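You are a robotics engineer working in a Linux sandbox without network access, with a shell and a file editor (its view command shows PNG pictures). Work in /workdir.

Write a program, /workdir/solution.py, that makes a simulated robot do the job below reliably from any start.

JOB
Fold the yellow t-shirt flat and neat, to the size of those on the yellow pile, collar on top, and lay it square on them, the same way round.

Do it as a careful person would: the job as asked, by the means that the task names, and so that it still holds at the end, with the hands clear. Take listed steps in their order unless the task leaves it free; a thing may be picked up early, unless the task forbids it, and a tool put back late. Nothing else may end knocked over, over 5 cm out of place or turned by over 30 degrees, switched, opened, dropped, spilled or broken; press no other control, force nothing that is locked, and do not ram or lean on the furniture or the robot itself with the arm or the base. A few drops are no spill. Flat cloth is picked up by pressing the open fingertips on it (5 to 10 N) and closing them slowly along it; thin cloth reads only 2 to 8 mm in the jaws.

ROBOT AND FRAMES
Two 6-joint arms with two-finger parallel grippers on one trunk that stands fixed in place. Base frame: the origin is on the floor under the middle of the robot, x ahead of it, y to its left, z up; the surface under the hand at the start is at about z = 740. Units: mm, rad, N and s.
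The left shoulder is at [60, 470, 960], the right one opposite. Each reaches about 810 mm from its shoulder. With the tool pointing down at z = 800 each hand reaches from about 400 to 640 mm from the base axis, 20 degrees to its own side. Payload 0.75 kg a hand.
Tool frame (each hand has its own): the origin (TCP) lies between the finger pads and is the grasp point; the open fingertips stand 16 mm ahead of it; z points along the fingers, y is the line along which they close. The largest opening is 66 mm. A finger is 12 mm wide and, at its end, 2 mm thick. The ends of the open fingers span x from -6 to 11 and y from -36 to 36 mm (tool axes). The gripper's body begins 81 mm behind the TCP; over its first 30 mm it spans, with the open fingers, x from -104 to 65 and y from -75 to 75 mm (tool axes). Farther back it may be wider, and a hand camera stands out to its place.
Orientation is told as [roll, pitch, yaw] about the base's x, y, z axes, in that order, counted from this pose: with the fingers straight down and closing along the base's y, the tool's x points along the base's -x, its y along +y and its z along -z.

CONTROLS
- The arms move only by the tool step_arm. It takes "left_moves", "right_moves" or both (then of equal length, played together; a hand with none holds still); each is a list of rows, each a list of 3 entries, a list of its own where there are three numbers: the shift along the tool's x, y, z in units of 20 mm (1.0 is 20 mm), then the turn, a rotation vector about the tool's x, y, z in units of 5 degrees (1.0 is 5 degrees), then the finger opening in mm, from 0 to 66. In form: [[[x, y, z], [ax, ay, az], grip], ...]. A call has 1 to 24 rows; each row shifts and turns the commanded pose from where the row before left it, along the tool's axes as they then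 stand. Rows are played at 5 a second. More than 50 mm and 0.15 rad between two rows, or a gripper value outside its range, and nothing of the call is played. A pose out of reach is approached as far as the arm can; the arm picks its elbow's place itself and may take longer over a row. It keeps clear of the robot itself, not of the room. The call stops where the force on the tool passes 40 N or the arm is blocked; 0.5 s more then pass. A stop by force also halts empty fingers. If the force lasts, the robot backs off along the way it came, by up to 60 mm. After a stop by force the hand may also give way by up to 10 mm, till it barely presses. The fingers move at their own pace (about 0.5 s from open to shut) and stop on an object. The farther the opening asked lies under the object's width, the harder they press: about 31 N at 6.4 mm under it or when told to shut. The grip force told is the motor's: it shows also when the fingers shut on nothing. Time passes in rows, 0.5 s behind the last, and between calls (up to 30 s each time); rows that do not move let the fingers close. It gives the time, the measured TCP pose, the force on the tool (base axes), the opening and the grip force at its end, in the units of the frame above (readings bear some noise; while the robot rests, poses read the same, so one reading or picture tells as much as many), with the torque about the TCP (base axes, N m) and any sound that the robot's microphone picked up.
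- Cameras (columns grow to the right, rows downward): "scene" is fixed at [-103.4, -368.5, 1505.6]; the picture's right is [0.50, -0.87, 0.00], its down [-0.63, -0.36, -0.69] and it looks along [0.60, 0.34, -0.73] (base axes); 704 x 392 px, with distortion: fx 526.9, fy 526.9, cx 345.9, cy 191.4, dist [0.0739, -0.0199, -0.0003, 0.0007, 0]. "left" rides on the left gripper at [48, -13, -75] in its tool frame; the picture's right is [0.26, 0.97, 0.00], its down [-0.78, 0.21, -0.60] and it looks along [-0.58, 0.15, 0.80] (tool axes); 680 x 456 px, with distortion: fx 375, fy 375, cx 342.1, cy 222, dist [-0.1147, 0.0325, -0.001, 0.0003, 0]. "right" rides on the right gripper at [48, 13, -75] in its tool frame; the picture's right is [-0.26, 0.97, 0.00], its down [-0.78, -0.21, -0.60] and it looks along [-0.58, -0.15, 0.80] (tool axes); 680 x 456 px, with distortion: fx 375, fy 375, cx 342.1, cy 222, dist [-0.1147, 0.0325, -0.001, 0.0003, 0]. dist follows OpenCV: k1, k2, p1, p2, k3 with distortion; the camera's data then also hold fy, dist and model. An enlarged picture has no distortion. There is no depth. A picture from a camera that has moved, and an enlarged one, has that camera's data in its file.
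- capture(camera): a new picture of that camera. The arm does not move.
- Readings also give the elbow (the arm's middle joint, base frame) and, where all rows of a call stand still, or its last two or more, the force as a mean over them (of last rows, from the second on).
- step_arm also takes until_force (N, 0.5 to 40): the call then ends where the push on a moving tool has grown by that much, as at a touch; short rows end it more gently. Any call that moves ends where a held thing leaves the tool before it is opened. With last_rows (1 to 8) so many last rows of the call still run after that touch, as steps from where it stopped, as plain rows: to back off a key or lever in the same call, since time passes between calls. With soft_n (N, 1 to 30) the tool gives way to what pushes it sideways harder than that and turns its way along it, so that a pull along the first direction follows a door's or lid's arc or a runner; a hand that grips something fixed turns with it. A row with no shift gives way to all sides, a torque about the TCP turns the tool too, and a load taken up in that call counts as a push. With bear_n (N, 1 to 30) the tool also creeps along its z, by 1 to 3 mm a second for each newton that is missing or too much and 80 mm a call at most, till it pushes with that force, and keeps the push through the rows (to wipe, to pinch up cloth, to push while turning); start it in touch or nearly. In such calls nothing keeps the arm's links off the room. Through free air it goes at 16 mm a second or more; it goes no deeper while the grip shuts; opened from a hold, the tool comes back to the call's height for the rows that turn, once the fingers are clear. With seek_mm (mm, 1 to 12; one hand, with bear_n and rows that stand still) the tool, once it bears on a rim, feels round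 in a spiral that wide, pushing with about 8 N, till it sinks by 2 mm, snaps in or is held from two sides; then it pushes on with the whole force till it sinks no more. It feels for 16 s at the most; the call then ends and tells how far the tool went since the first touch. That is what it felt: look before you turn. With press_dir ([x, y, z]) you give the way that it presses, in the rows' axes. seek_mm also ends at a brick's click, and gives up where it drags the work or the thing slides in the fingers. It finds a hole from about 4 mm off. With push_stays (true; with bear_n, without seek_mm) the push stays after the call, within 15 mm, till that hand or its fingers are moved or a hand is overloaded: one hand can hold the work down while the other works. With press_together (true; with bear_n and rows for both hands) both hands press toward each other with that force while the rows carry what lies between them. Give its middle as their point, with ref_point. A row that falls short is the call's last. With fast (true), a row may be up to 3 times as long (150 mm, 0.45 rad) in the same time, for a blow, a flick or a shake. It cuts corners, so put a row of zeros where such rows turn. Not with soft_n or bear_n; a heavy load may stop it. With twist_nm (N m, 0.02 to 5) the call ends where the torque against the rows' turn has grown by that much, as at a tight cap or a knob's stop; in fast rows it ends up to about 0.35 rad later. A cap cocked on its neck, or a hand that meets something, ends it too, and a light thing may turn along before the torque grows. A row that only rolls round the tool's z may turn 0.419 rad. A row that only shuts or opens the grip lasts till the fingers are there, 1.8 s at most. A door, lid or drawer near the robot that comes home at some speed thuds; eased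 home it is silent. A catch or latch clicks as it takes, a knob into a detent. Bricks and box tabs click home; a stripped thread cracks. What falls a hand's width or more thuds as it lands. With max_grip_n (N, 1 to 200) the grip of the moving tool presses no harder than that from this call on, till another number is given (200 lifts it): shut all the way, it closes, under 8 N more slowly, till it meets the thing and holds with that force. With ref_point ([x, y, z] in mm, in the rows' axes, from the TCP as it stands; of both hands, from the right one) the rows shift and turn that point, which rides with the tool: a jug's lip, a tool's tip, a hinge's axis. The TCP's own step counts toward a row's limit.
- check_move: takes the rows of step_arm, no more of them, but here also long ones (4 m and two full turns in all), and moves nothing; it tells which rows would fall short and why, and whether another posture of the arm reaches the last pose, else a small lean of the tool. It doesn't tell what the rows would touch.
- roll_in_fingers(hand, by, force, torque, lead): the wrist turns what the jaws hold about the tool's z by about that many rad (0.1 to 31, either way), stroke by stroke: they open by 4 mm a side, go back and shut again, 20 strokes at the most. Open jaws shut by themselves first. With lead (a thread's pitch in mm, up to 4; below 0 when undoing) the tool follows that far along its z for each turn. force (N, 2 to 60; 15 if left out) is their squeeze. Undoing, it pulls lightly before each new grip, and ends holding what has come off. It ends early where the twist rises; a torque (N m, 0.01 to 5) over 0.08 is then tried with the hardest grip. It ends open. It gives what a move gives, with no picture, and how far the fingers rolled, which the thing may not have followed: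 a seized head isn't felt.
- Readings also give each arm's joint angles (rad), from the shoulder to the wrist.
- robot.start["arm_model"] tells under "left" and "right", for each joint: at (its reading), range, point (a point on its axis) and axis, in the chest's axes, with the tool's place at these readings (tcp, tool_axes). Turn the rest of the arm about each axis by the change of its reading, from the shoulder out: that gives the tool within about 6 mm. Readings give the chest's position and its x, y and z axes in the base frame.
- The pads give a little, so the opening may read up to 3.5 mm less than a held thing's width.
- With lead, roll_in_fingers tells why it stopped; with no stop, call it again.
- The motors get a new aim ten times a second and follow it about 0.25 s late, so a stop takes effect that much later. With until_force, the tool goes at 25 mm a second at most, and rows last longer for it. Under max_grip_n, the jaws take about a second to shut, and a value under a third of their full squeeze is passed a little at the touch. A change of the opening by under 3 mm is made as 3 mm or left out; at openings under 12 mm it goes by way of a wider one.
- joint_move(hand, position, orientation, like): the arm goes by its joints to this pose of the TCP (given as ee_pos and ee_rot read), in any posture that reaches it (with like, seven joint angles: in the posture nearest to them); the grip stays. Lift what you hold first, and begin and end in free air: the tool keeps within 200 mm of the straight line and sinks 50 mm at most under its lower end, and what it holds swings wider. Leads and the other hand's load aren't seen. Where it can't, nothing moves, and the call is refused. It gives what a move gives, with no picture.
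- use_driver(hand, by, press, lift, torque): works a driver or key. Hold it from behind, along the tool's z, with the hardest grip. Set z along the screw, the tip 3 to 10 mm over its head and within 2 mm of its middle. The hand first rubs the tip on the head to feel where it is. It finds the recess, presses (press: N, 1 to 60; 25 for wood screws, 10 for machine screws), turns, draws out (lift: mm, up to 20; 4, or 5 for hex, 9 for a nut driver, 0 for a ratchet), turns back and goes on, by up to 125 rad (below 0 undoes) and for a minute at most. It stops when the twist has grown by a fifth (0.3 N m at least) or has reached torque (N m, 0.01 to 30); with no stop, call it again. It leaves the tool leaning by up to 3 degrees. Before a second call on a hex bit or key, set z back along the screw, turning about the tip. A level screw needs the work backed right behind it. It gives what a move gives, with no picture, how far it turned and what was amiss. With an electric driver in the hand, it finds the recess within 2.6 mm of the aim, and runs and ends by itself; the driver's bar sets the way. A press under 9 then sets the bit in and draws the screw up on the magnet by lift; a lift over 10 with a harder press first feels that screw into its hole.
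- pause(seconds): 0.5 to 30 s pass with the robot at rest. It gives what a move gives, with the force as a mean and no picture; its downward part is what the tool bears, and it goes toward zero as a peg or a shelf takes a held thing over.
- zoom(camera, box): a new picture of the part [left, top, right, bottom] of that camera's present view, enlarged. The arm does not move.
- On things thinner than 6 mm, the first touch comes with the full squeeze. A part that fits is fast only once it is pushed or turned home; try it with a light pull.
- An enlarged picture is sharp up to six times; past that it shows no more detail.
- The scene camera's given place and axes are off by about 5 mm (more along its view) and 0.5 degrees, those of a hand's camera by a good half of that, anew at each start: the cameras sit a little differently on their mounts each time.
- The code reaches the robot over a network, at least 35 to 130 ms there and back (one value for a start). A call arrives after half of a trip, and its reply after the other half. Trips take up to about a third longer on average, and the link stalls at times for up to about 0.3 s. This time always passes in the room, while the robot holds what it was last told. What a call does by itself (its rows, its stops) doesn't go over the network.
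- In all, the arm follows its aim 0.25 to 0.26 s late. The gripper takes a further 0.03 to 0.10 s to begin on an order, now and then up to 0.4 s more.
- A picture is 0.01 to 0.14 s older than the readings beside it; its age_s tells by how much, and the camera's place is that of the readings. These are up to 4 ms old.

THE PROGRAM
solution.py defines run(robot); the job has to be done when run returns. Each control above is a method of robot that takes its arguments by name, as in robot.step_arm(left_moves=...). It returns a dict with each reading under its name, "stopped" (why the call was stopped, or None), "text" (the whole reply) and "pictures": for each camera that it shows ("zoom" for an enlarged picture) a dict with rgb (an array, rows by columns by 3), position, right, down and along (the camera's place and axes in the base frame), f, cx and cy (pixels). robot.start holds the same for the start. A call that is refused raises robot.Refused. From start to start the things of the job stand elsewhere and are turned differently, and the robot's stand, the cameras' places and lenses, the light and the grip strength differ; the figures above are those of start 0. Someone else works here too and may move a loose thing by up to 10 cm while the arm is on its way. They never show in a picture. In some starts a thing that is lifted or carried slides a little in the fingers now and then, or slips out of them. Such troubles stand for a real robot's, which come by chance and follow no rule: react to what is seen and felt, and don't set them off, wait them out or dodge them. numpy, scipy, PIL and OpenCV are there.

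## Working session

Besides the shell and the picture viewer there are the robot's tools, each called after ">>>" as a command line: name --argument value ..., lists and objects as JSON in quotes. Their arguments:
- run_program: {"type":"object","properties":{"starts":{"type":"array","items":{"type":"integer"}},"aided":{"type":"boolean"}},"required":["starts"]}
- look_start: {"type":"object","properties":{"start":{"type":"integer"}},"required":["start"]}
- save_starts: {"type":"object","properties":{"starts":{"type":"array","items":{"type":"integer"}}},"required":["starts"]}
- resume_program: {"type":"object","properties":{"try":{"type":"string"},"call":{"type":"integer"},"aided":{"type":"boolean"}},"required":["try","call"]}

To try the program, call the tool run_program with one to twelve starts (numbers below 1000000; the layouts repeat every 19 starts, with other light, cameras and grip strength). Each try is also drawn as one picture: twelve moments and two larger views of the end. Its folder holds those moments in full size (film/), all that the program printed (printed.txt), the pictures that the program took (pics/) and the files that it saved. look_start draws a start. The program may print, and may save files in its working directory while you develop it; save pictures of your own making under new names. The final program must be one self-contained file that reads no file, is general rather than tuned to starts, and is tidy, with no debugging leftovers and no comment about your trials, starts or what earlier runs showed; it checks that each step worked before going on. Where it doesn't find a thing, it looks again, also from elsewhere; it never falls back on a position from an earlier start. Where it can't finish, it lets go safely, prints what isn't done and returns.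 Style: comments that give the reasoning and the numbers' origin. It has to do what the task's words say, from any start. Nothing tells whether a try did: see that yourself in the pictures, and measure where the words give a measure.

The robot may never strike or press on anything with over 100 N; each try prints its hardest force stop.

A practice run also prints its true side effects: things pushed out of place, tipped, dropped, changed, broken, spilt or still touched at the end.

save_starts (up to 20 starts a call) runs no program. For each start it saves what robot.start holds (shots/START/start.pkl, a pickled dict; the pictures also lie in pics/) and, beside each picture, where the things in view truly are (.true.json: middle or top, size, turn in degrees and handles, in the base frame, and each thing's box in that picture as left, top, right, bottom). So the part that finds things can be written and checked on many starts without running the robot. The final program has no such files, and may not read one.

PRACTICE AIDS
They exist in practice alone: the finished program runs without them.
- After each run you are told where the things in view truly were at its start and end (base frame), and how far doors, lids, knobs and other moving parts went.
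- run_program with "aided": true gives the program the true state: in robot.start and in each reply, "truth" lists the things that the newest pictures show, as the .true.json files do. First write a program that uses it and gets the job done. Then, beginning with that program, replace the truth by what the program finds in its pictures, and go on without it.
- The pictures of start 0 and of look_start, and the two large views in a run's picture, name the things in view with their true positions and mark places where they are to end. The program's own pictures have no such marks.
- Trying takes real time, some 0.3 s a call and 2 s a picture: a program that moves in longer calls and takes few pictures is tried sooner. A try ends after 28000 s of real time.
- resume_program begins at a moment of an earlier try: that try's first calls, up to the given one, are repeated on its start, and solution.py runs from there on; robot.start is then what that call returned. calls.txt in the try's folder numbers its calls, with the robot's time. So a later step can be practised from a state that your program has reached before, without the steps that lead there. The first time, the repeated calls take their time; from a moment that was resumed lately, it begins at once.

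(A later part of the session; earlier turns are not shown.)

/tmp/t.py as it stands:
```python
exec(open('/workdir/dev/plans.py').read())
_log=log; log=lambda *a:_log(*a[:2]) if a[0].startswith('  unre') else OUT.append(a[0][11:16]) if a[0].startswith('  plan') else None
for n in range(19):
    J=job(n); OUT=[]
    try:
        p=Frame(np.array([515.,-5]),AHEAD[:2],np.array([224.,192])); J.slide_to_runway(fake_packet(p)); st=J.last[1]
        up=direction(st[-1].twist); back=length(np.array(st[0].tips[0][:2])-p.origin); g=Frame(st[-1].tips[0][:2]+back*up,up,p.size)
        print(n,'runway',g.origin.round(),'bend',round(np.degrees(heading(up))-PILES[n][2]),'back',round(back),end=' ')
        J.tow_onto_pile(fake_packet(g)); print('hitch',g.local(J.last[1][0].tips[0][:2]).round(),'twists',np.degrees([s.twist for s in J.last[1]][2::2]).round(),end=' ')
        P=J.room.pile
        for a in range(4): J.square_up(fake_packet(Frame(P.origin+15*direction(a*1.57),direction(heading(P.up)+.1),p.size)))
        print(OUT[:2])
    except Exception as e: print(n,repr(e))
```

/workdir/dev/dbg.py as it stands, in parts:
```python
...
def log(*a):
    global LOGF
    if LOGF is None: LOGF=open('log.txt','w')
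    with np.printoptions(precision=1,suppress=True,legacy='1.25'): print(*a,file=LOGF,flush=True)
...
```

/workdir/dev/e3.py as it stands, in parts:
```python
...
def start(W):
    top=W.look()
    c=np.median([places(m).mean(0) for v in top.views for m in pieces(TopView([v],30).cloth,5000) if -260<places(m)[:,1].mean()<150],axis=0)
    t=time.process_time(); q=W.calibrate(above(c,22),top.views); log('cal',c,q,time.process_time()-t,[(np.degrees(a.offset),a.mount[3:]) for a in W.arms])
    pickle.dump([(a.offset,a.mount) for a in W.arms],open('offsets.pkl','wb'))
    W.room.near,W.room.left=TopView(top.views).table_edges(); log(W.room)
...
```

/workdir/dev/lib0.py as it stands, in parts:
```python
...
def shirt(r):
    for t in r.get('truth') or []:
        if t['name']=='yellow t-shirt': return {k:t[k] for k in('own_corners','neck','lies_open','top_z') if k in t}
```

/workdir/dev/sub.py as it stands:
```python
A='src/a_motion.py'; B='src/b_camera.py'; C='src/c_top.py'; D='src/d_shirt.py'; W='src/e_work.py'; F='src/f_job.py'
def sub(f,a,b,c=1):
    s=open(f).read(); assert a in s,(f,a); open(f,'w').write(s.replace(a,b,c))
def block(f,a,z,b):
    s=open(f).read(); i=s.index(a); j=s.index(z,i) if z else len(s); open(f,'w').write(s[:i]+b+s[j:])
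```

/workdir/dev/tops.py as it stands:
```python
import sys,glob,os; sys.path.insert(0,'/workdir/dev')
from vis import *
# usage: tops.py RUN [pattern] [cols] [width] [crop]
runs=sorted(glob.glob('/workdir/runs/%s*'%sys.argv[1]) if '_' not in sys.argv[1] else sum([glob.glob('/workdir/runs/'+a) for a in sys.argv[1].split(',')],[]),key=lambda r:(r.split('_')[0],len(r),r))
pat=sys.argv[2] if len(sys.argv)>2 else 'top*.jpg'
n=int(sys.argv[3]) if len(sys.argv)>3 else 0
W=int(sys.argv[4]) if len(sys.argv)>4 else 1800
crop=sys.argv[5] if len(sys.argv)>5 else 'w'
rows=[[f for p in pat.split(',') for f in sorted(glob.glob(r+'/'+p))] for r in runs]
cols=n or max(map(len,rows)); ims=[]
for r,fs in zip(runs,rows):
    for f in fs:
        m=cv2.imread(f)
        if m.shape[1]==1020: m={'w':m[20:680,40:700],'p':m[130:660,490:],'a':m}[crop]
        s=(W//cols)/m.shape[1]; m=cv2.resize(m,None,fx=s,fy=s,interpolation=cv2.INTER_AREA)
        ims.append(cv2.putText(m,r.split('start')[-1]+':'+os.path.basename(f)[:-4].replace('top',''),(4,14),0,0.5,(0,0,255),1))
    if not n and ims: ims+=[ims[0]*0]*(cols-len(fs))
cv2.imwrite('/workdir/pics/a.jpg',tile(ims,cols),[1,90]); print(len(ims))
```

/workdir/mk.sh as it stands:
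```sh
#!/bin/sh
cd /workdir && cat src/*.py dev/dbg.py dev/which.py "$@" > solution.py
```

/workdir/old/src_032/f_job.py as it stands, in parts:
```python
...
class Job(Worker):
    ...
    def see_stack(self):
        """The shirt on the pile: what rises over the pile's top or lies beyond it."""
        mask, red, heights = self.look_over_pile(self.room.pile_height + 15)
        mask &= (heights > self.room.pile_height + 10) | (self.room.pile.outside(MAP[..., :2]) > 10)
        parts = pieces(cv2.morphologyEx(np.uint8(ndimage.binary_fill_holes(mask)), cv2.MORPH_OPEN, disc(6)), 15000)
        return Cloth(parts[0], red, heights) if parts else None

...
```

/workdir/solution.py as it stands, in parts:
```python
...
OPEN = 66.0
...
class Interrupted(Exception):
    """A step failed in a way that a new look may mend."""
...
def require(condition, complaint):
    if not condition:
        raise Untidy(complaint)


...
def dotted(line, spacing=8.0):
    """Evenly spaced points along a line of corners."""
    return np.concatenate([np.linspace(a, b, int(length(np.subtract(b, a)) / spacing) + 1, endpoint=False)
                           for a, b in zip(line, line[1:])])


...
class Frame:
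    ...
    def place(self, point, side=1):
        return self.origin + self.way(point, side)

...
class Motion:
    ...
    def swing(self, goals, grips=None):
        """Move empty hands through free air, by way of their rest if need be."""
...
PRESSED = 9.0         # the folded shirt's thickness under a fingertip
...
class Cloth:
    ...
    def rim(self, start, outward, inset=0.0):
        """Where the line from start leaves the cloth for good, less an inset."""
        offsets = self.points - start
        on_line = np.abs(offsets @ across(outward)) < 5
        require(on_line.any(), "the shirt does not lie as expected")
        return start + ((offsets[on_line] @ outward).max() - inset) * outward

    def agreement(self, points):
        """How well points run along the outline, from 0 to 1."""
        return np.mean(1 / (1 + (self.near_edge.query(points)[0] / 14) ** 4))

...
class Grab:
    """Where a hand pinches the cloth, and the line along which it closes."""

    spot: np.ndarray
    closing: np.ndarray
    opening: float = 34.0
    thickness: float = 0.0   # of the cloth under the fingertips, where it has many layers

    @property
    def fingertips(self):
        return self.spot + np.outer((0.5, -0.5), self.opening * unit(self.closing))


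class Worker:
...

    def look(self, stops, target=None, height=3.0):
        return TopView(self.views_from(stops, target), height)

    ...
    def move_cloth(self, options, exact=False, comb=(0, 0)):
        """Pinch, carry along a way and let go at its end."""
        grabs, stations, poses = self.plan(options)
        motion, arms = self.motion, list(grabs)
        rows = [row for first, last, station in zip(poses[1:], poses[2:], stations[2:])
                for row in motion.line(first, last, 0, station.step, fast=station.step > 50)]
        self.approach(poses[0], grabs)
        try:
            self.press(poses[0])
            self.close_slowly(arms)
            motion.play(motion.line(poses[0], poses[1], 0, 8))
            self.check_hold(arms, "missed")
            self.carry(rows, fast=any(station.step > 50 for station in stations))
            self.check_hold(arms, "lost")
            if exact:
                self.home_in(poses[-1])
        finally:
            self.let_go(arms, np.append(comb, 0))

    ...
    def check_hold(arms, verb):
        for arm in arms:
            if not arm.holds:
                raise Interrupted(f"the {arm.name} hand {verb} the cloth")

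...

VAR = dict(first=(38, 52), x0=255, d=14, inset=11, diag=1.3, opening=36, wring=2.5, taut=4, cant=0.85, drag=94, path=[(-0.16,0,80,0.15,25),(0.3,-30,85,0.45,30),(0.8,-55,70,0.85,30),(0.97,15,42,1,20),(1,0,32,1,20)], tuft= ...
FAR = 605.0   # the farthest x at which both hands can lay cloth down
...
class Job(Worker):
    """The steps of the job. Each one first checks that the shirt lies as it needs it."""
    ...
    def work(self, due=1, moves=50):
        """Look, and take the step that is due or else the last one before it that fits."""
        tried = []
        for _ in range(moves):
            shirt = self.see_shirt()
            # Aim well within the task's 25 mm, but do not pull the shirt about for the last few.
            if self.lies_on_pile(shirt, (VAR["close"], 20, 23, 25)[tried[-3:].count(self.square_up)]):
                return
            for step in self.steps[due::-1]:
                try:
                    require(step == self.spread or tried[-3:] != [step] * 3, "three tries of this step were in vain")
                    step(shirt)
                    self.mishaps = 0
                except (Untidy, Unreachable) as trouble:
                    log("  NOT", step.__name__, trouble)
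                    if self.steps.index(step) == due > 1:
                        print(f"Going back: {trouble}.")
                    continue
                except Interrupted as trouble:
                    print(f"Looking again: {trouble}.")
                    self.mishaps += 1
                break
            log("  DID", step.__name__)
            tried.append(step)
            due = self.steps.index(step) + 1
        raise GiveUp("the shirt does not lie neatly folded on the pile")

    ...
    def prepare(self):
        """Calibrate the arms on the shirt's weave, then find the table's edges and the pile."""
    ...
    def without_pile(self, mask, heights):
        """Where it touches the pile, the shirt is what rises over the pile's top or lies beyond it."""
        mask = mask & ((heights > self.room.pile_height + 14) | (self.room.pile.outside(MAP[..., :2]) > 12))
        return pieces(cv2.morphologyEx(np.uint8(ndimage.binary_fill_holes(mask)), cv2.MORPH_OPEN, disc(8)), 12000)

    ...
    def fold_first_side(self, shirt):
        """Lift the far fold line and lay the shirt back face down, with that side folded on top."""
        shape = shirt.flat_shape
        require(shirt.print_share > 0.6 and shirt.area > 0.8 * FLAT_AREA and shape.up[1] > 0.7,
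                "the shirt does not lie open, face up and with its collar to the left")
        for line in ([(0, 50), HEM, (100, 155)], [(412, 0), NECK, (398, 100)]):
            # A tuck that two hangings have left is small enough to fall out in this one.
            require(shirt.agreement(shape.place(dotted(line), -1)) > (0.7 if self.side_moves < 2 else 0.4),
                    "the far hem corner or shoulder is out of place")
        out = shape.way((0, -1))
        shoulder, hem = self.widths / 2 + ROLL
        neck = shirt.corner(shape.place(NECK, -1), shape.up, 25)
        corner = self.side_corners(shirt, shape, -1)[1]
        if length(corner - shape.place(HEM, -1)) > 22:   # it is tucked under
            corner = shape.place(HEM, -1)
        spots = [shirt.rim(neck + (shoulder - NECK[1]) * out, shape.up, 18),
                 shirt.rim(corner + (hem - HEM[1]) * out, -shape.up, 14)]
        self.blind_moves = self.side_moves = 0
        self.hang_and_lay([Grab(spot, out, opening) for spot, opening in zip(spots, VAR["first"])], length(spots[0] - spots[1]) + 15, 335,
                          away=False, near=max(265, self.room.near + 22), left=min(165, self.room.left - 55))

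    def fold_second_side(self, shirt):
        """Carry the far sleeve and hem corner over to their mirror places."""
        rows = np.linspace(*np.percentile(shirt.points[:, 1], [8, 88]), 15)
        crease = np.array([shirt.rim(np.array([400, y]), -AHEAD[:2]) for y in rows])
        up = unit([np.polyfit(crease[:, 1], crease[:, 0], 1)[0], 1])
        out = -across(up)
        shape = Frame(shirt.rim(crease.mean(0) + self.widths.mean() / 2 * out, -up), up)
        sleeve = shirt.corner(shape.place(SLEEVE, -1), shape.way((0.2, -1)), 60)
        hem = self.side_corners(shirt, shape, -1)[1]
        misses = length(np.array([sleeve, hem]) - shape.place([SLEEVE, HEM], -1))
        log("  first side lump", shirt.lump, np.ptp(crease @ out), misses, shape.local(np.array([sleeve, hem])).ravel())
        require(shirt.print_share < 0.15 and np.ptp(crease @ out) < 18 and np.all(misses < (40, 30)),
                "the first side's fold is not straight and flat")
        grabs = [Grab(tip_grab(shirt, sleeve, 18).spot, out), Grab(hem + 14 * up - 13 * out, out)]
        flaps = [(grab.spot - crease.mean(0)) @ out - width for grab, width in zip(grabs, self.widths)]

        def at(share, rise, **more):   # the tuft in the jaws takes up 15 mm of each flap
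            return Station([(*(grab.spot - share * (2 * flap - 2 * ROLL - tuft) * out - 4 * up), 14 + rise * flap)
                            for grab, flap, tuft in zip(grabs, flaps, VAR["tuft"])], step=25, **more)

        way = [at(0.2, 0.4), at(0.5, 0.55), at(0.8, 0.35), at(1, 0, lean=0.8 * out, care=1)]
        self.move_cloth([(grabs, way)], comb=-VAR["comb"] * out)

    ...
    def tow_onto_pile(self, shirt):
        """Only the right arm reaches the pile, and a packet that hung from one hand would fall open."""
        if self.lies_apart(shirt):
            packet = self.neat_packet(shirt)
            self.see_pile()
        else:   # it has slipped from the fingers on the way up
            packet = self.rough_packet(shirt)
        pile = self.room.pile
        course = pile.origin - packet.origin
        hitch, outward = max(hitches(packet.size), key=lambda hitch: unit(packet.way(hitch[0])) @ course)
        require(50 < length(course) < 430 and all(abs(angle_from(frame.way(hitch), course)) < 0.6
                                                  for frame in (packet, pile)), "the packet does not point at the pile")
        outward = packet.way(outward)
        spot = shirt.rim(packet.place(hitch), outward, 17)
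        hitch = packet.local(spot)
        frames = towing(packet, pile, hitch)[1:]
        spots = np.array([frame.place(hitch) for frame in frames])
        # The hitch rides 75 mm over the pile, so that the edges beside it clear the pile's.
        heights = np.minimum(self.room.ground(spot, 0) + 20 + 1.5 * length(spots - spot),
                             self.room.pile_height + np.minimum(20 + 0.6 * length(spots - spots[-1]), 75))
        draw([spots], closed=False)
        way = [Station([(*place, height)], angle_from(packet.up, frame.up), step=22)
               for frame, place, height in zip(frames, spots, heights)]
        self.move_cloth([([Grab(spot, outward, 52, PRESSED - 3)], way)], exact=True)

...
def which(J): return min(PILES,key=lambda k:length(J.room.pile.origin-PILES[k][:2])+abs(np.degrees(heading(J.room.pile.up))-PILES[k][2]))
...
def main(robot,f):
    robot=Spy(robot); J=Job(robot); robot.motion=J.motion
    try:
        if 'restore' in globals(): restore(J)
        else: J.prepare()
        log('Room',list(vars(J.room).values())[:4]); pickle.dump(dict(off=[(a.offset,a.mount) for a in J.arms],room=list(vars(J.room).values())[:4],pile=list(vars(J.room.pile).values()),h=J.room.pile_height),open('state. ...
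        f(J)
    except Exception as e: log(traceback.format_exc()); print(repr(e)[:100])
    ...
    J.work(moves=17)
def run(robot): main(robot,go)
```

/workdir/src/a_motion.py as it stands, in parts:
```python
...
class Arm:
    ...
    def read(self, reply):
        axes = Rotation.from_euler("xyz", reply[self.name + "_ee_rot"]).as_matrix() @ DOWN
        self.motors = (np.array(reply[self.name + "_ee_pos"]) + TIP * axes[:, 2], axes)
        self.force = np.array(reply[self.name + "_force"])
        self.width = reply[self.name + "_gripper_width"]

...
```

View /workdir/pics/a.jpg

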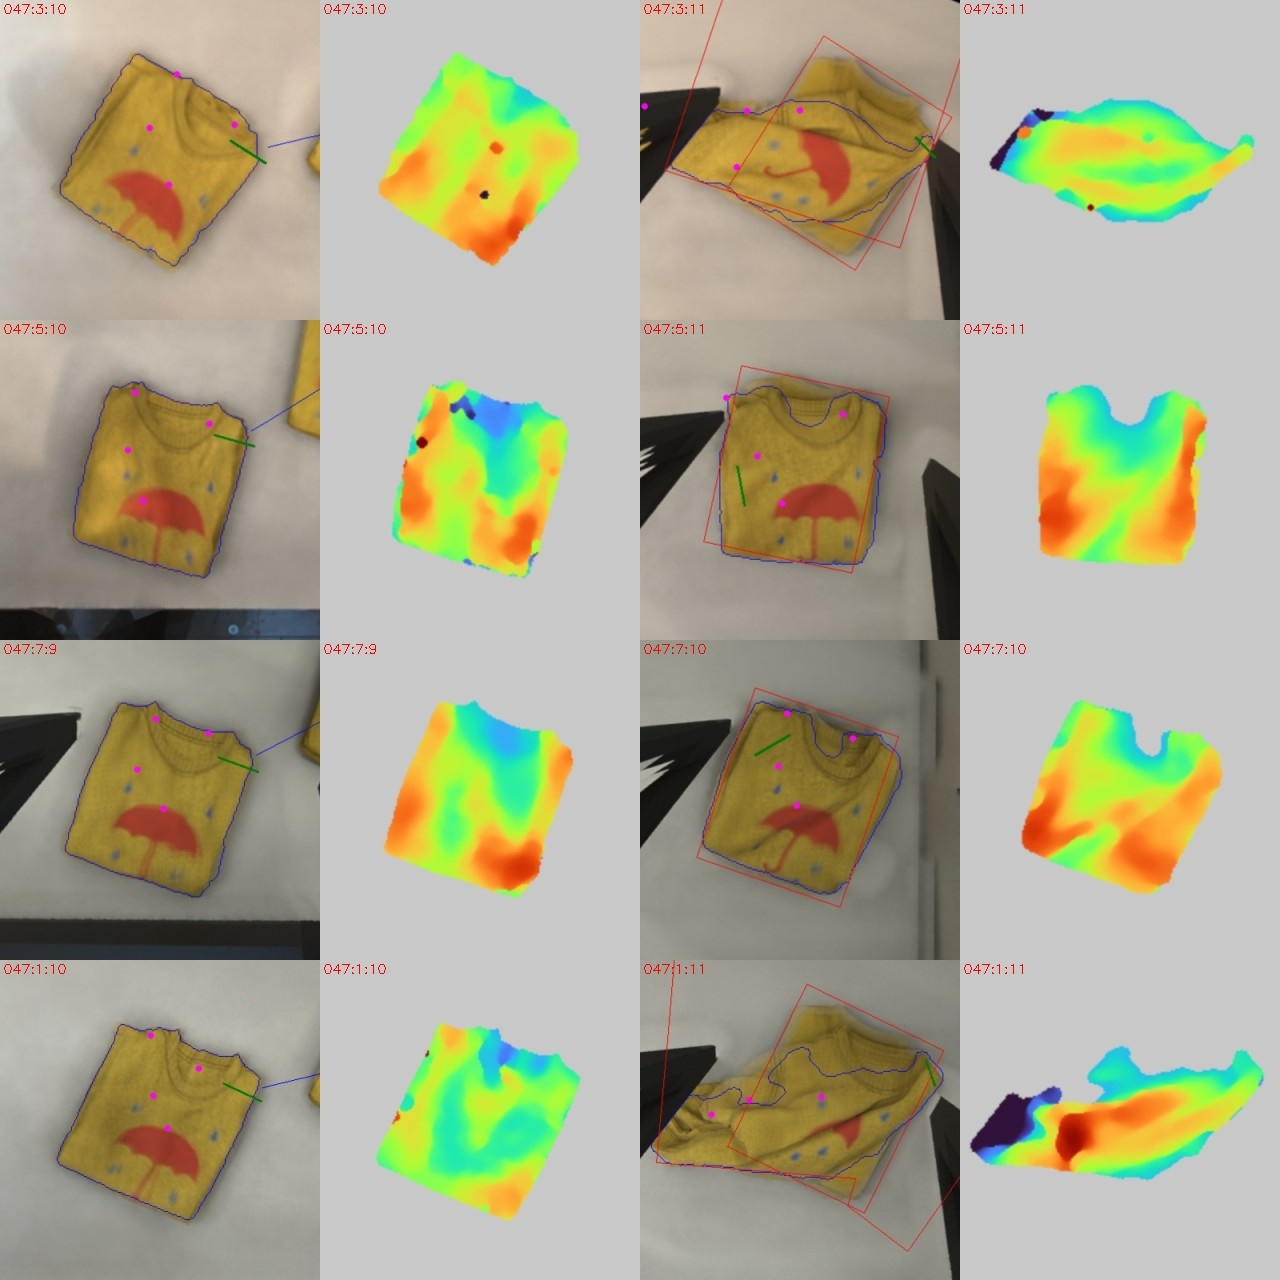

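```bash
cd /workdir && python3 dev/tops.py 047 'top*_side.jpg' 7 1960;  python3 - <<'E'
import re,glob
for n in (1,2,3,5,7,8,9,10,11,15,16,18):
    t=open(f'/workdir/runs/047_start{n}/log.txt').read(); o=[]
    for m in re.finditer(r'LOOK (\d+) (side|first|towed) area (\S+)',t):
        seg=t[:m.start()]; seg=seg[seg.rindex('MOVE'):]
        ws=[re.findall(r' w (\S+)',l) for l in seg.split('\n') if l.startswith('  #')]
        i=[w for w in ws if float(w[1])<10]
        o.append(f"{m[1]}{m[2]}{m[3][1:]} {'/'.join(i[1])}>{'/'.join(i[-1])}")
    print(n,' | '.join(o))
E
```

```text
26
1 5side.98 3.1/4.0>3.1/4.0 | 6first.77 4.7/3.4>3.1/3.4 | 11towed.25 66.0/4.3>66.0/4.3 | 15side.90 6.5/2.8>6.2/2.5 | 16side.91 4.0/3.7>3.7/3.4 | 17side.93 3.4/3.7>3.4/3.4
2 4side.99 2.9/2.5>2.9/2.2 | 5first.80 3.2/3.2>3.2/3.2 | 10towed.28 65.9/8.6>65.9/8.3
3 4side.98 3.3/3.3>3.3/3.3 | 5side.95 2.2/3.7>2.2/3.7 | 6first.79 2.2/4.1>1.9/3.7 | 11towed.23 65.9/3.3>65.9/3.3 | 14side.01 3.0/3.0>2.6/2.6 | 15first.81 3.3/3.3>3.0/3.3
5 4side.95 4.2/2.9>2.9/2.9 | 5side.94 4.2/3.8>4.2/3.8 | 6first.75 2.9/3.8>2.9/3.5 | 11towed.29 65.9/6.7>65.9/6.7
7 4side.99 4.6/3.4>4.6/3.4 | 5first.78 3.0/3.8>3.0/3.8 | 10towed.29 66.1/6.1>66.1/6.1
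8 4side.96 3.2/4.6>3.0/4.4 | 5side.95 3.2/3.0>3.2/3.0 | 6first.77 2.9/3.8>2.9/3.6 | 11towed.28 65.9/5.5>65.9/5.5
9 4side.97 3.5/3.8>3.4/3.8 | 5side.97 2.9/4.6>2.9/2.9 | 6first.77 3.0/2.6>2.9/2.2 | 11towed.30 65.9/8.0>65.9/7.8
10 4side.96 3.3/2.6>3.3/2.6 | 5first.78 3.1/4.8>3.1/5.1 | 10towed.30 65.6/7.7>65.6/7.7
11 4side.93 4.6/2.7>4.2/2.7 | 6side.91 4.2/4.2>3.8/4.2 | 7side.94 4.6/2.7>4.6/2.7 | 8first.75 3.4/3.8>3.0/3.8 | 13towed.29 66.1/4.9>66.1/4.9
15 4side.97 2.9/3.6>2.9/3.5 | 5first.77 4.3/3.6>4.2/3.6 | 10towed.30 65.9/8.1>65.9/8.0
16 4side.99 4.1/3.4>4.0/3.4 | 5first.78 3.8/4.0>4.0/4.0 | 10towed.31 66.1/6.1>66.1/5.9
18 4side.97 4.8/3.8>4.8/3.8 | 5side.92 4.2/3.8>4.2/3.8 | 6side.86 5.1/3.2>4.5/3.2 | 11side.91 4.8/3.8>4.8/3.8 | 12side.98 4.2/2.6>4.2/2.2 | 13first.80 3.2/3.2>3.2/3.2
```

View /workdir/pics/a.jpg

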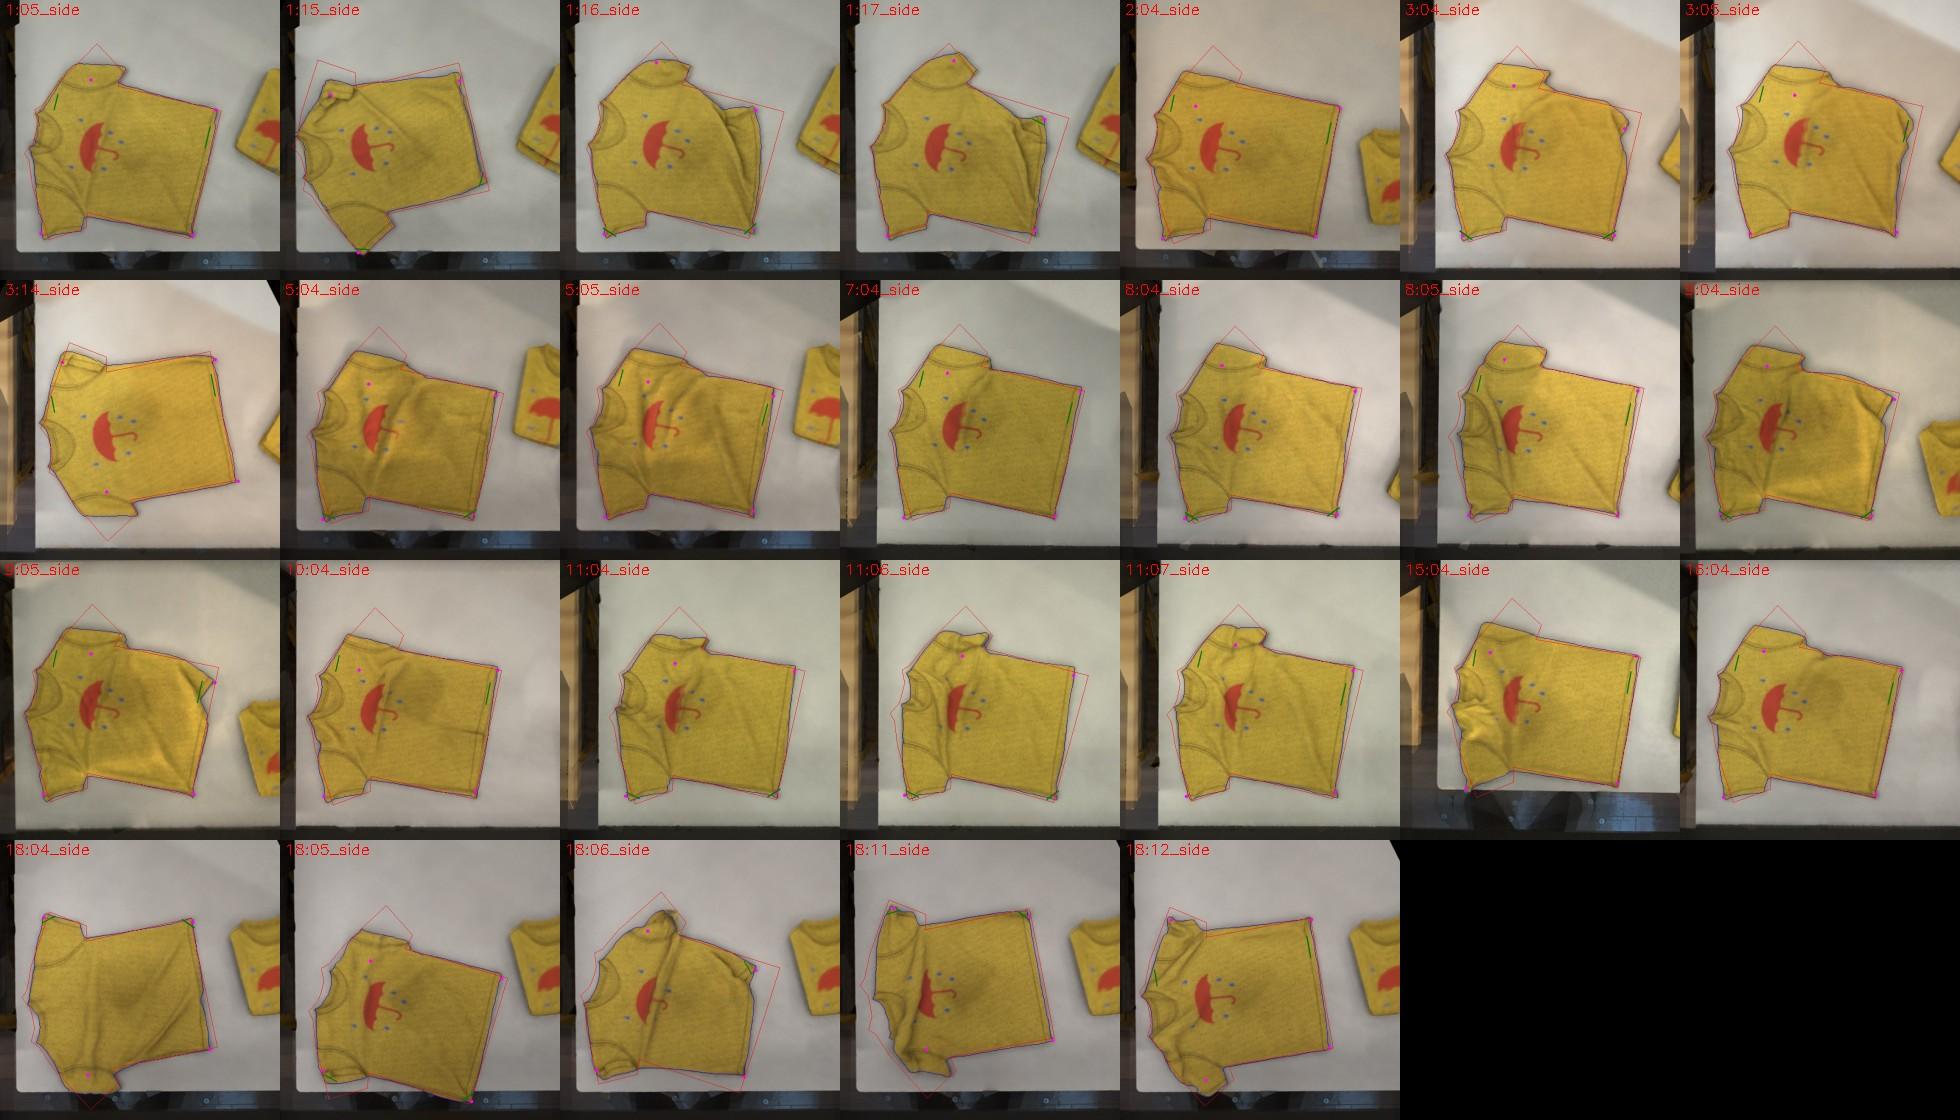

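```bash
cd /workdir && python3 - <<'E'
exec(open('dev/sub.py').read())
sub(D,'''    def agreement(self, points):
        """How well points run along the outline, from 0 to 1."""
        return np.mean(1 / (1 + (self.near_edge.query(points)[0] / 14) ** 4))''','''    def agreement(self, points, slack=14):
        """How well points run along the outline, from 0 to 1."""
        return np.mean(1 / (1 + (self.near_edge.query(points)[0] / slack) ** 4))''')
sub(F,'''            # A tuck that two hangings have left is small enough to fall out in this one.
            require(shirt.agreement(shape.place(dotted(line), -1)) > (0.7 if self.side_moves < 2 else 0.4),''','''            # Small tucks fall out as it hangs, so the check eases with each try to shake them out.
            require(shirt.agreement(shape.place(dotted(line), -1), 18 + 4 * self.side_moves) > 0.65,''')
sub(F,"@ out - width for grab, width in","@ out - width + VAR['narrow'] for grab, width in")
sub(F,"drag=94, path=[(-0.16,0,80,0.15,25),(0.3,-30,85,0.45,30),(0.8,-55,70,0.85,30),(0.97,15,42,1,20),(1,0,32,1,20)]","narrow=8, drag=86, path=[(-0.16,0,80,0.15,25),(0.3,-25,85,0.45,30),(0.8,-45,70,0.85,30),(0.97,24,42,1,20),(1,8,32,1,20)]")
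sub(F,"rs=40","rs=55")
sub(F,"pile_height + 14)","pile_height + 10)")
sub(F,'''        spot = shirt.rim(packet.place(hitch), outward, 17)
''','''        spot = shirt.rim(packet.place(hitch), outward, 19 + 4 * min(self.mishaps, 2))
''')
sub(F,"[Grab(spot, outward, 52, PRESSED - 3)]","[Grab(spot, outward, 56 + 5 * min(self.mishaps, 2), PRESSED - 3, 4.5)]")
sub(W,'''where it has many layers
''','''where it has many layers
    bulk: float = 0.0        # what the jaws must read if they have them all
''')
sub(W,'''            self.check_hold(arms, "missed")
''','''            self.check_hold(arms, "missed")
            if any(arm.width < grab.bulk for arm, grab in grabs.items()):
                raise Interrupted("the pinch has not taken all layers")
''')
sub(F,'''                require(step == self.spread or tried[-3:] != [step] * 3, "three tries of this step were in vain")'''.strip(),'''require(step == self.spread or tried[-4:] != [step] * 4, "four tries of this step were in vain")''')
open('src/g_run.py','w').write('''

def run(robot):
    job = Job(robot)
    try:
        job.prepare()
        job.work()
    except GiveUp as reason:
        print(f"Not done: {reason}.")
    except Interrupted as reason:
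        print(f"Not done: the shirt is not known to lie folded on the pile, as {reason}.")
    job.withdraw()
''')
sub(W,'''    def look(self, stops''','''    def withdraw(self):
        """Open both hands and take them clear of the work."""
        try:
            self.motion.swing({arm: arm.rest for arm in self.arms}, dict.fromkeys(self.arms, OPEN))
        except Interrupted as trouble:
            print(f"The hands have stopped on their way back: {trouble}.")

    def look(self, stops''')
open('dev/final.py','w').write('''import ast,glob,re
s=''.join(open(f).read() for f in sorted(glob.glob('/workdir/src/*.py'))); L=s.split('\\n'); drop=set()
for n in ast.walk(ast.parse(s)):
    if isinstance(n,ast.Expr) and isinstance(n.value,ast.Call) and getattr(n.value.func,'id','') in('log','draw'): drop|=set(range(n.lineno-1,n.end_lineno))
s='\\n'.join(l for i,l in enumerate(L) if i not in drop and l.strip()!='self.top = top')
ast.parse(s); open('/workdir/solution.py','w').write(s); print(len(s.split('\\n')),'lines; longest',max(map(len,s.split('\\n'))),'VAR',s.count('VAR'))
''')
E
cat > dev/h1.py <<'E'
def go(J):
    n=which(J)
    VAR.update(lax=6,close=12); log('VAR',n,VAR)
    J.work(moves=20)
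def run(robot): main(robot,go)
E
python3 /tmp/t.py 2>&1 | grep -v unreach | cut -c1-58 | tr '\n' ';'; ./mk.sh dev/h1.py
```

```text
0 runway [ 616. -222.] bend 0 back 0 hitch [-97. -81.] twi;1 runway [ 469. -115.] bend 0 back 0 hitch [ 57. -76.] twi;2 runway [ 624. -135.] bend 0 back 0 hitch [-97. -81.] twi;3 runway [ 446. -174.] bend 0 back 0 hitch [ 57. -77.] twi;4 runway [ 513. -210.] bend 0 back 0 hitch [-97. -82.] twi;5 runway [ 414. -109.] bend 0 back 0 hitch [ 57. -77.] twi;6 runway [ 450. -164.] bend 0 back 0 hitch [ 57. -76.] twi;7 runway [ 382. -230.] bend 0 back 0 hitch [ 57. -77.] twi;8 runway [ 662. -331.] bend 15 back 0 hitch [-99. -82.] tw;9 runway [ 583. -123.] bend 0 back 0 hitch [-98. -82.] twi;10 runway [ 575. -249.] bend 0 back 0 hitch [-98. -82.] tw;11 runway [ 564. -279.] bend 0 back 0 hitch [-97. -81.] tw;12 runway [ 457. -120.] bend 0 back 0 hitch [-98. -82.] tw;13 runway [ 412. -159.] bend 0 back 0 hitch [ 57. -77.] tw;14 runway [ 649. -216.] bend 0 back 0 hitch [-98. -82.] tw;15 runway [ 373. -197.] bend -5 back 0 hitch [ 57. -77.] t;16 runway [ 653. -248.] bend 0 back 0 hitch [-98. -81.] tw;17 runway [ 369. -188.] bend 0 back 0 hitch [ 57. -77.] tw;18 runway [ 319. -155.] bend -10 back 0 hitch [ 57. -76.] ;
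```

>>> run_program --starts '[20,41,62,82,108,131,148,170,171,194,221,242]' --aided true

```text
start 20: the program ran to its end; ended at 596 s after 411 calls; force stops 1, the hardest at 40 N; side effects: none; picture: runs/048_start20/film.png
truly, at the start (base frame, mm): yellow t-shirt middle [435.0, -70.0, 762.0], its own corners (two of the hem, then the upper outer ends) [[385.0, -95.0, 743.0], [439.0, -64.0, 742.0], [469.0, -131.0, 741.0], [389.0, 44.0, 741.0]], the middle of its top edge [480.0, -34.0, 742.0], 22% lying open; folded yellow t-shirt middle [511.0, -392.0, 771.0], turned -117.0 degrees; folded yellow t-shirt middle [504.0, -394.0, 750.0], turned -120.0 degrees
truly, at the end (base frame, mm): yellow t-shirt middle [464.0, -1.0, 747.0], its own corners (two of the hem, then the upper outer ends) [[679.0, -12.0, 753.0], [696.0, -53.0, 751.0], [370.0, 65.0, 745.0], [337.0, -59.0, 764.0]], the middle of its top edge [272.0, 6.0, 742.0], 48% lying open; folded yellow t-shirt middle [511.0, -392.0, 771.0], turned -117.0 degrees; folded yellow t-shirt middle [504.0, -394.0, 750.0], turned -120.0 degrees
truly, parts that move: fourth bench drawer slides from 0 (shut) to 360 (open) mm: 0 at the start, 0 to 0 on the way, 0 at the end
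Looking again: stopped in row 5 (left hand): the force on the tool passed its limit at 40 N (the readings are from after the stop); the commanded pose is now the measured one.
Going back: the first side's fold is not straight and flat.
Going back: the first side's fold is not straight and flat.
GiveUp('the shirt does not lie neatly folded on the pile')

start 41: the program ran to its end; ended at 371 s after 265 calls; force stops 0; side effects: none; picture: runs/048_start41/film.png
truly, at the start (base frame, mm): yellow t-shirt middle [363.0, -165.0, 762.0], its own corners (two of the hem, then the upper outer ends) [[325.0, -205.0, 743.0], [365.0, -158.0, 742.0], [417.0, -210.0, 741.0], [280.0, -75.0, 742.0]], the middle of its top edge [393.0, -115.0, 742.0], 22% lying open; folded yellow t-shirt middle [459.0, -454.0, 771.0], turned -123.0 degrees; folded yellow t-shirt middle [452.0, -456.0, 750.0], turned -126.0 degrees
truly, at the end (base frame, mm): yellow t-shirt middle [444.0, -453.0, 795.0], its own corners (two of the hem, then the upper outer ends) [[551.0, -470.0, 790.0], [511.0, -522.0, 788.0], [513.0, -444.0, 798.0], [428.0, -456.0, 792.0]], the middle of its top edge [532.0, -516.0, 788.0], 27% lying open; folded yellow t-shirt middle [460.0, -454.0, 771.0], turned -123.0 degrees; folded yellow t-shirt middle [452.0, -456.0, 750.0], turned -126.0 degrees; carton leaflet middle [739.0, 500.0, 1001.0], turned -90.0 degrees

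start 62: the program ran to its end; ended at 378 s after 289 calls; force stops 0; side effects: none; picture: runs/048_start62/film.png
truly, at the start (base frame, mm): yellow t-shirt middle [458.0, -106.0, 762.0], its own corners (two of the hem, then the upper outer ends) [[420.0, -146.0, 743.0], [460.0, -99.0, 742.0], [512.0, -152.0, 741.0], [375.0, -15.0, 742.0]], the middle of its top edge [488.0, -57.0, 742.0], 22% lying open; folded yellow t-shirt middle [522.0, -367.0, 771.0], turned -103.0 degrees; folded yellow t-shirt middle [518.0, -378.0, 750.0], turned -106.0 degrees
truly, at the end (base frame, mm): yellow t-shirt middle [505.0, -376.0, 794.0], its own corners (two of the hem, then the upper outer ends) [[596.0, -373.0, 794.0], [585.0, -437.0, 788.0], [539.0, -353.0, 800.0], [488.0, -369.0, 793.0]], the middle of its top edge [615.0, -382.0, 783.0], 28% lying open; folded yellow t-shirt middle [522.0, -367.0, 771.0], turned -103.0 degrees; folded yellow t-shirt middle [518.0, -378.0, 750.0], turned -106.0 degrees
truly, parts that move: fourth bench drawer slides from 0 (shut) to 360 (open) mm: 0 at the start, 0 to 0 on the way, 0 at the end

start 82: the program ran to its end; ended at 335 s after 264 calls; force stops 0; side effects: none; picture: runs/048_start82/film.png
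truly, at the start (base frame, mm): yellow t-shirt middle [345.0, -165.0, 762.0], its own corners (two of the hem, then the upper outer ends) [[308.0, -206.0, 743.0], [346.0, -158.0, 742.0], [400.0, -208.0, 741.0], [258.0, -77.0, 742.0]], the middle of its top edge [372.0, -114.0, 742.0], 22% lying open; folded yellow t-shirt middle [487.0, -441.0, 771.0], turned -118.0 degrees; folded yellow t-shirt middle [481.0, -443.0, 750.0], turned -120.0 degrees
truly, at the end (base frame, mm): yellow t-shirt middle [477.0, -433.0, 795.0], its own corners (two of the hem, then the upper outer ends) [[574.0, -444.0, 791.0], [548.0, -513.0, 788.0], [531.0, -409.0, 806.0], [465.0, -433.0, 787.0]], the middle of its top edge [567.0, -481.0, 789.0], 26% lying open; folded yellow t-shirt middle [487.0, -441.0, 771.0], turned -118.0 degrees; folded yellow t-shirt middle [481.0, -443.0, 750.0], turned -120.0 degrees

start 108: the program ran to its end; ended at 393 s after 289 calls; force stops 0; side effects: none; picture: runs/048_start108/film.png
truly, at the start (base frame, mm): yellow t-shirt middle [472.0, -122.0, 762.0], its own corners (two of the hem, then the upper outer ends) [[429.0, -156.0, 743.0], [475.0, -115.0, 742.0], [519.0, -174.0, 741.0], [402.0, -21.0, 742.0]], the middle of its top edge [508.0, -77.0, 742.0], 22% lying open; folded yellow t-shirt middle [529.0, -413.0, 771.0], turned -101.0 degrees; folded yellow t-shirt middle [526.0, -425.0, 750.0], turned -103.0 degrees
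truly, at the end (base frame, mm): yellow t-shirt middle [512.0, -416.0, 796.0], its own corners (two of the hem, then the upper outer ends) [[610.0, -393.0, 791.0], [607.0, -451.0, 787.0], [556.0, -385.0, 805.0], [495.0, -438.0, 799.0]], the middle of its top edge [618.0, -435.0, 784.0], 26% lying open; folded yellow t-shirt middle [530.0, -413.0, 771.0], turned -101.0 degrees; folded yellow t-shirt middle [526.0, -425.0, 750.0], turned -103.0 degrees
truly, parts that move: fourth bench drawer slides from 0 (shut) to 360 (open) mm: 0 at the start, 0 to 0 on the way, 0 at the end
Looking again: the pinch has not taken all layers.
Going back: the packet has not arrived on the pile.

start 131: the program ran to its end; ended at 602 s after 424 calls; force stops 0; side effects: none; picture: runs/048_start131/film.png
truly, at the start (base frame, mm): yellow t-shirt middle [407.0, -105.0, 762.0], its own corners (two of the hem, then the upper outer ends) [[354.0, -121.0, 743.0], [412.0, -100.0, 742.0], [430.0, -172.0, 741.0], [382.0, 15.0, 742.0]], the middle of its top edge [458.0, -78.0, 742.0], 22% lying open; folded yellow t-shirt middle [495.0, -438.0, 771.0], turned -99.0 degrees; folded yellow t-shirt middle [492.0, -451.0, 750.0], turned -102.0 degrees
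truly, at the end (base frame, mm): yellow t-shirt middle [462.0, -46.0, 756.0], its own corners (two of the hem, then the upper outer ends) [[614.0, -219.0, 744.0], [575.0, -86.0, 742.0], [393.0, 40.0, 741.0], [445.0, -54.0, 741.0]], the middle of its top edge [327.0, 87.0, 742.0], 39% lying open
truly, parts that move: fourth bench drawer slides from 0 (shut) to 360 (open) mm: 0 at the start, 0 to 0 on the way, 0 at the end
Going back: the first side's fold is not straight and flat.
Going back: the packet has not arrived on the pile.
Looking again: the right hand missed the cloth.
GiveUp('the shirt does not lie neatly folded on the pile')

start 148: the program ran to its end; ended at 362 s after 263 calls; force stops 0; side effects: none; picture: runs/048_start148/film.png
truly, at the start (base frame, mm): yellow t-shirt middle [464.0, -120.0, 762.0], its own corners (two of the hem, then the upper outer ends) [[413.0, -142.0, 743.0], [469.0, -115.0, 742.0], [495.0, -183.0, 741.0], [425.0, -4.0, 742.0]], the middle of its top edge [511.0, -87.0, 742.0], 22% lying open; folded yellow t-shirt middle [484.0, -454.0, 771.0], turned -99.0 degrees; folded yellow t-shirt middle [481.0, -468.0, 750.0], turned -102.0 degrees
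truly, at the end (base frame, mm): yellow t-shirt middle [463.0, -453.0, 794.0], its own corners (two of the hem, then the upper outer ends) [[582.0, -434.0, 795.0], [573.0, -477.0, 789.0], [505.0, -418.0, 804.0], [427.0, -459.0, 791.0]], the middle of its top edge [561.0, -467.0, 792.0], 26% lying open; folded yellow t-shirt middle [484.0, -454.0, 771.0], turned -99.0 degrees; folded yellow t-shirt middle [481.0, -468.0, 750.0], turned -102.0 degrees
truly, parts that move: fourth bench drawer slides from 0 (shut) to 360 (open) mm: 0 at the start, 0 to 0 on the way, 0 at the end

start 170: the program ran to its end; ended at 614 s after 375 calls; force stops 0; side effects: none; picture: runs/048_start170/film.png
truly, at the start (base frame, mm): yellow t-shirt middle [465.0, -30.0, 762.0], its own corners (two of the hem, then the upper outer ends) [[410.0, -31.0, 743.0], [472.0, -27.0, 742.0], [471.0, -100.0, 741.0], [472.0, 93.0, 742.0]], the middle of its top edge [522.0, -17.0, 742.0], 22% lying open; folded yellow t-shirt middle [503.0, -366.0, 771.0], turned -78.0 degrees; folded yellow t-shirt middle [505.0, -368.0, 750.0], turned -80.0 degrees
truly, at the end (base frame, mm): yellow t-shirt middle [481.0, -20.0, 750.0], its own corners (two of the hem, then the upper outer ends) [[486.0, 93.0, 742.0], [591.0, 163.0, 741.0], [271.0, 81.0, 746.0], [624.0, -228.0, 745.0]], the middle of its top edge [390.0, -149.0, 742.0], 63% lying open; folded yellow t-shirt middle [503.0, -366.0, 771.0], turned -78.0 degrees; folded yellow t-shirt middle [505.0, -368.0, 750.0], turned -80.0 degrees
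truly, parts that move: fourth bench drawer slides from 0 (shut) to 360 (open) mm: 0 at the start, 0 to 0 on the way, 0 at the end
Going back: the first side's fold is not straight and flat.
GiveUp('the shirt does not lie neatly folded on the pile')

start 171: the program ran to its end; ended at 402 s after 297 calls; force stops 0; side effects: none; picture: runs/048_start171/film.png
truly, at the start (base frame, mm): yellow t-shirt middle [341.0, -113.0, 762.0], its own corners (two of the hem, then the upper outer ends) [[285.0, -116.0, 743.0], [347.0, -109.0, 742.0], [348.0, -183.0, 741.0], [342.0, 10.0, 742.0]], the middle of its top edge [396.0, -98.0, 742.0], 22% lying open; folded yellow t-shirt middle [367.0, -454.0, 771.0], turned -87.0 degrees; folded yellow t-shirt middle [367.0, -461.0, 750.0], turned -90.0 degrees
truly, at the end (base frame, mm): yellow t-shirt middle [352.0, -447.0, 795.0], its own corners (two of the hem, then the upper outer ends) [[457.0, -411.0, 792.0], [454.0, -461.0, 789.0], [389.0, -392.0, 799.0], [334.0, -446.0, 796.0]], the middle of its top edge [448.0, -443.0, 794.0], 25% lying open; folded yellow t-shirt middle [368.0, -455.0, 771.0], turned -87.0 degrees; folded yellow t-shirt middle [367.0, -461.0, 750.0], turned -90.0 degrees; carton leaflet middle [689.0, 550.0, 1001.0], turned -90.0 degrees
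truly, parts that move: fourth bench drawer slides from 0 (shut) to 360 (open) mm: 0 at the start, 0 to 0 on the way, 0 at the end
Going back: the first side's fold is not straight and flat.
Looking again: stopped in row 4 (right hand): the held thing left the tool; the commanded pose is now the measured one.

start 194: the program ran to its end; ended at 347 s after 272 calls; force stops 0; side effects: none; picture: runs/048_start194/film.png
truly, at the start (base frame, mm): yellow t-shirt middle [336.0, -91.0, 762.0], its own corners (two of the hem, then the upper outer ends) [[282.0, -102.0, 743.0], [342.0, -87.0, 742.0], [353.0, -159.0, 741.0], [322.0, 31.0, 742.0]], the middle of its top edge [389.0, -69.0, 742.0], 22% lying open; folded yellow t-shirt middle [343.0, -504.0, 771.0], turned -70.0 degrees
truly, at the end (base frame, mm): yellow t-shirt middle [321.0, -515.0, 794.0], its own corners (two of the hem, then the upper outer ends) [[405.0, -458.0, 791.0], [417.0, -485.0, 791.0], [336.0, -457.0, 797.0], [311.0, -531.0, 789.0]], the middle of its top edge [423.0, -473.0, 791.0], 26% lying open; folded yellow t-shirt middle [343.0, -504.0, 771.0], turned -70.0 degrees; folded yellow t-shirt middle [346.0, -510.0, 750.0], turned -72.0 degrees; carton leaflet middle [739.0, 500.0, 1001.0], turned -90.0 degrees
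truly, parts that move: fourth bench drawer slides from 0 (shut) to 360 (open) mm: 0 at the start, 0 to 0 on the way, 0 at the end

start 221: the program ran to its end; ended at 364 s after 289 calls; force stops 0; side effects: none; picture: runs/048_start221/film.png
truly, at the start (base frame, mm): yellow t-shirt middle [363.0, -113.0, 762.0], its own corners (two of the hem, then the upper outer ends) [[310.0, -129.0, 743.0], [368.0, -108.0, 742.0], [387.0, -179.0, 741.0], [336.0, 7.0, 742.0]], the middle of its top edge [414.0, -85.0, 742.0], 22% lying open; folded yellow t-shirt middle [346.0, -441.0, 771.0], turned -59.0 degrees
truly, at the end (base frame, mm): yellow t-shirt middle [334.0, -461.0, 795.0], its own corners (two of the hem, then the upper outer ends) [[412.0, -412.0, 796.0], [407.0, -487.0, 791.0], [355.0, -405.0, 797.0], [351.0, -499.0, 791.0]], the middle of its top edge [426.0, -389.0, 783.0], 27% lying open; folded yellow t-shirt middle [346.0, -441.0, 771.0], turned -59.0 degrees; folded yellow t-shirt middle [348.0, -452.0, 750.0], turned -62.0 degrees; carton leaflet middle [689.0, 550.0, 1001.0], turned -90.0 degrees
truly, parts that move: fourth bench drawer slides from 0 (shut) to 360 (open) mm: 0 at the start, 0 to 0 on the way, 0 at the end

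start 242: the program ran to its end; ended at 387 s after 306 calls; force stops 0; side effects: none; picture: runs/048_start242/film.png
truly, at the start (base frame, mm): yellow t-shirt middle [439.0, -24.0, 762.0], its own corners (two of the hem, then the upper outer ends) [[384.0, -33.0, 743.0], [444.0, -20.0, 742.0], [453.0, -93.0, 741.0], [428.0, 98.0, 742.0]], the middle of its top edge [493.0, -3.0, 742.0], 22% lying open; folded yellow t-shirt middle [413.0, -460.0, 771.0], turned -84.0 degrees; folded yellow t-shirt middle [415.0, -465.0, 750.0], turned -86.0 degrees
truly, at the end (base frame, mm): yellow t-shirt middle [394.0, -460.0, 794.0], its own corners (two of the hem, then the upper outer ends) [[489.0, -397.0, 786.0], [487.0, -465.0, 793.0], [430.0, -413.0, 807.0], [388.0, -454.0, 793.0]], the middle of its top edge [499.0, -455.0, 787.0], 27% lying open; folded yellow t-shirt middle [413.0, -460.0, 771.0], turned -84.0 degrees; folded yellow t-shirt middle [415.0, -465.0, 750.0], turned -86.0 degrees
truly, parts that move: fourth bench drawer slides from 0 (shut) to 360 (open) mm: 0 at the start, 0 to 0 on the way, 0 at the end
Looking again: the pinch has not taken all layers.
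Going back: the packet has not arrived on the pile.
```

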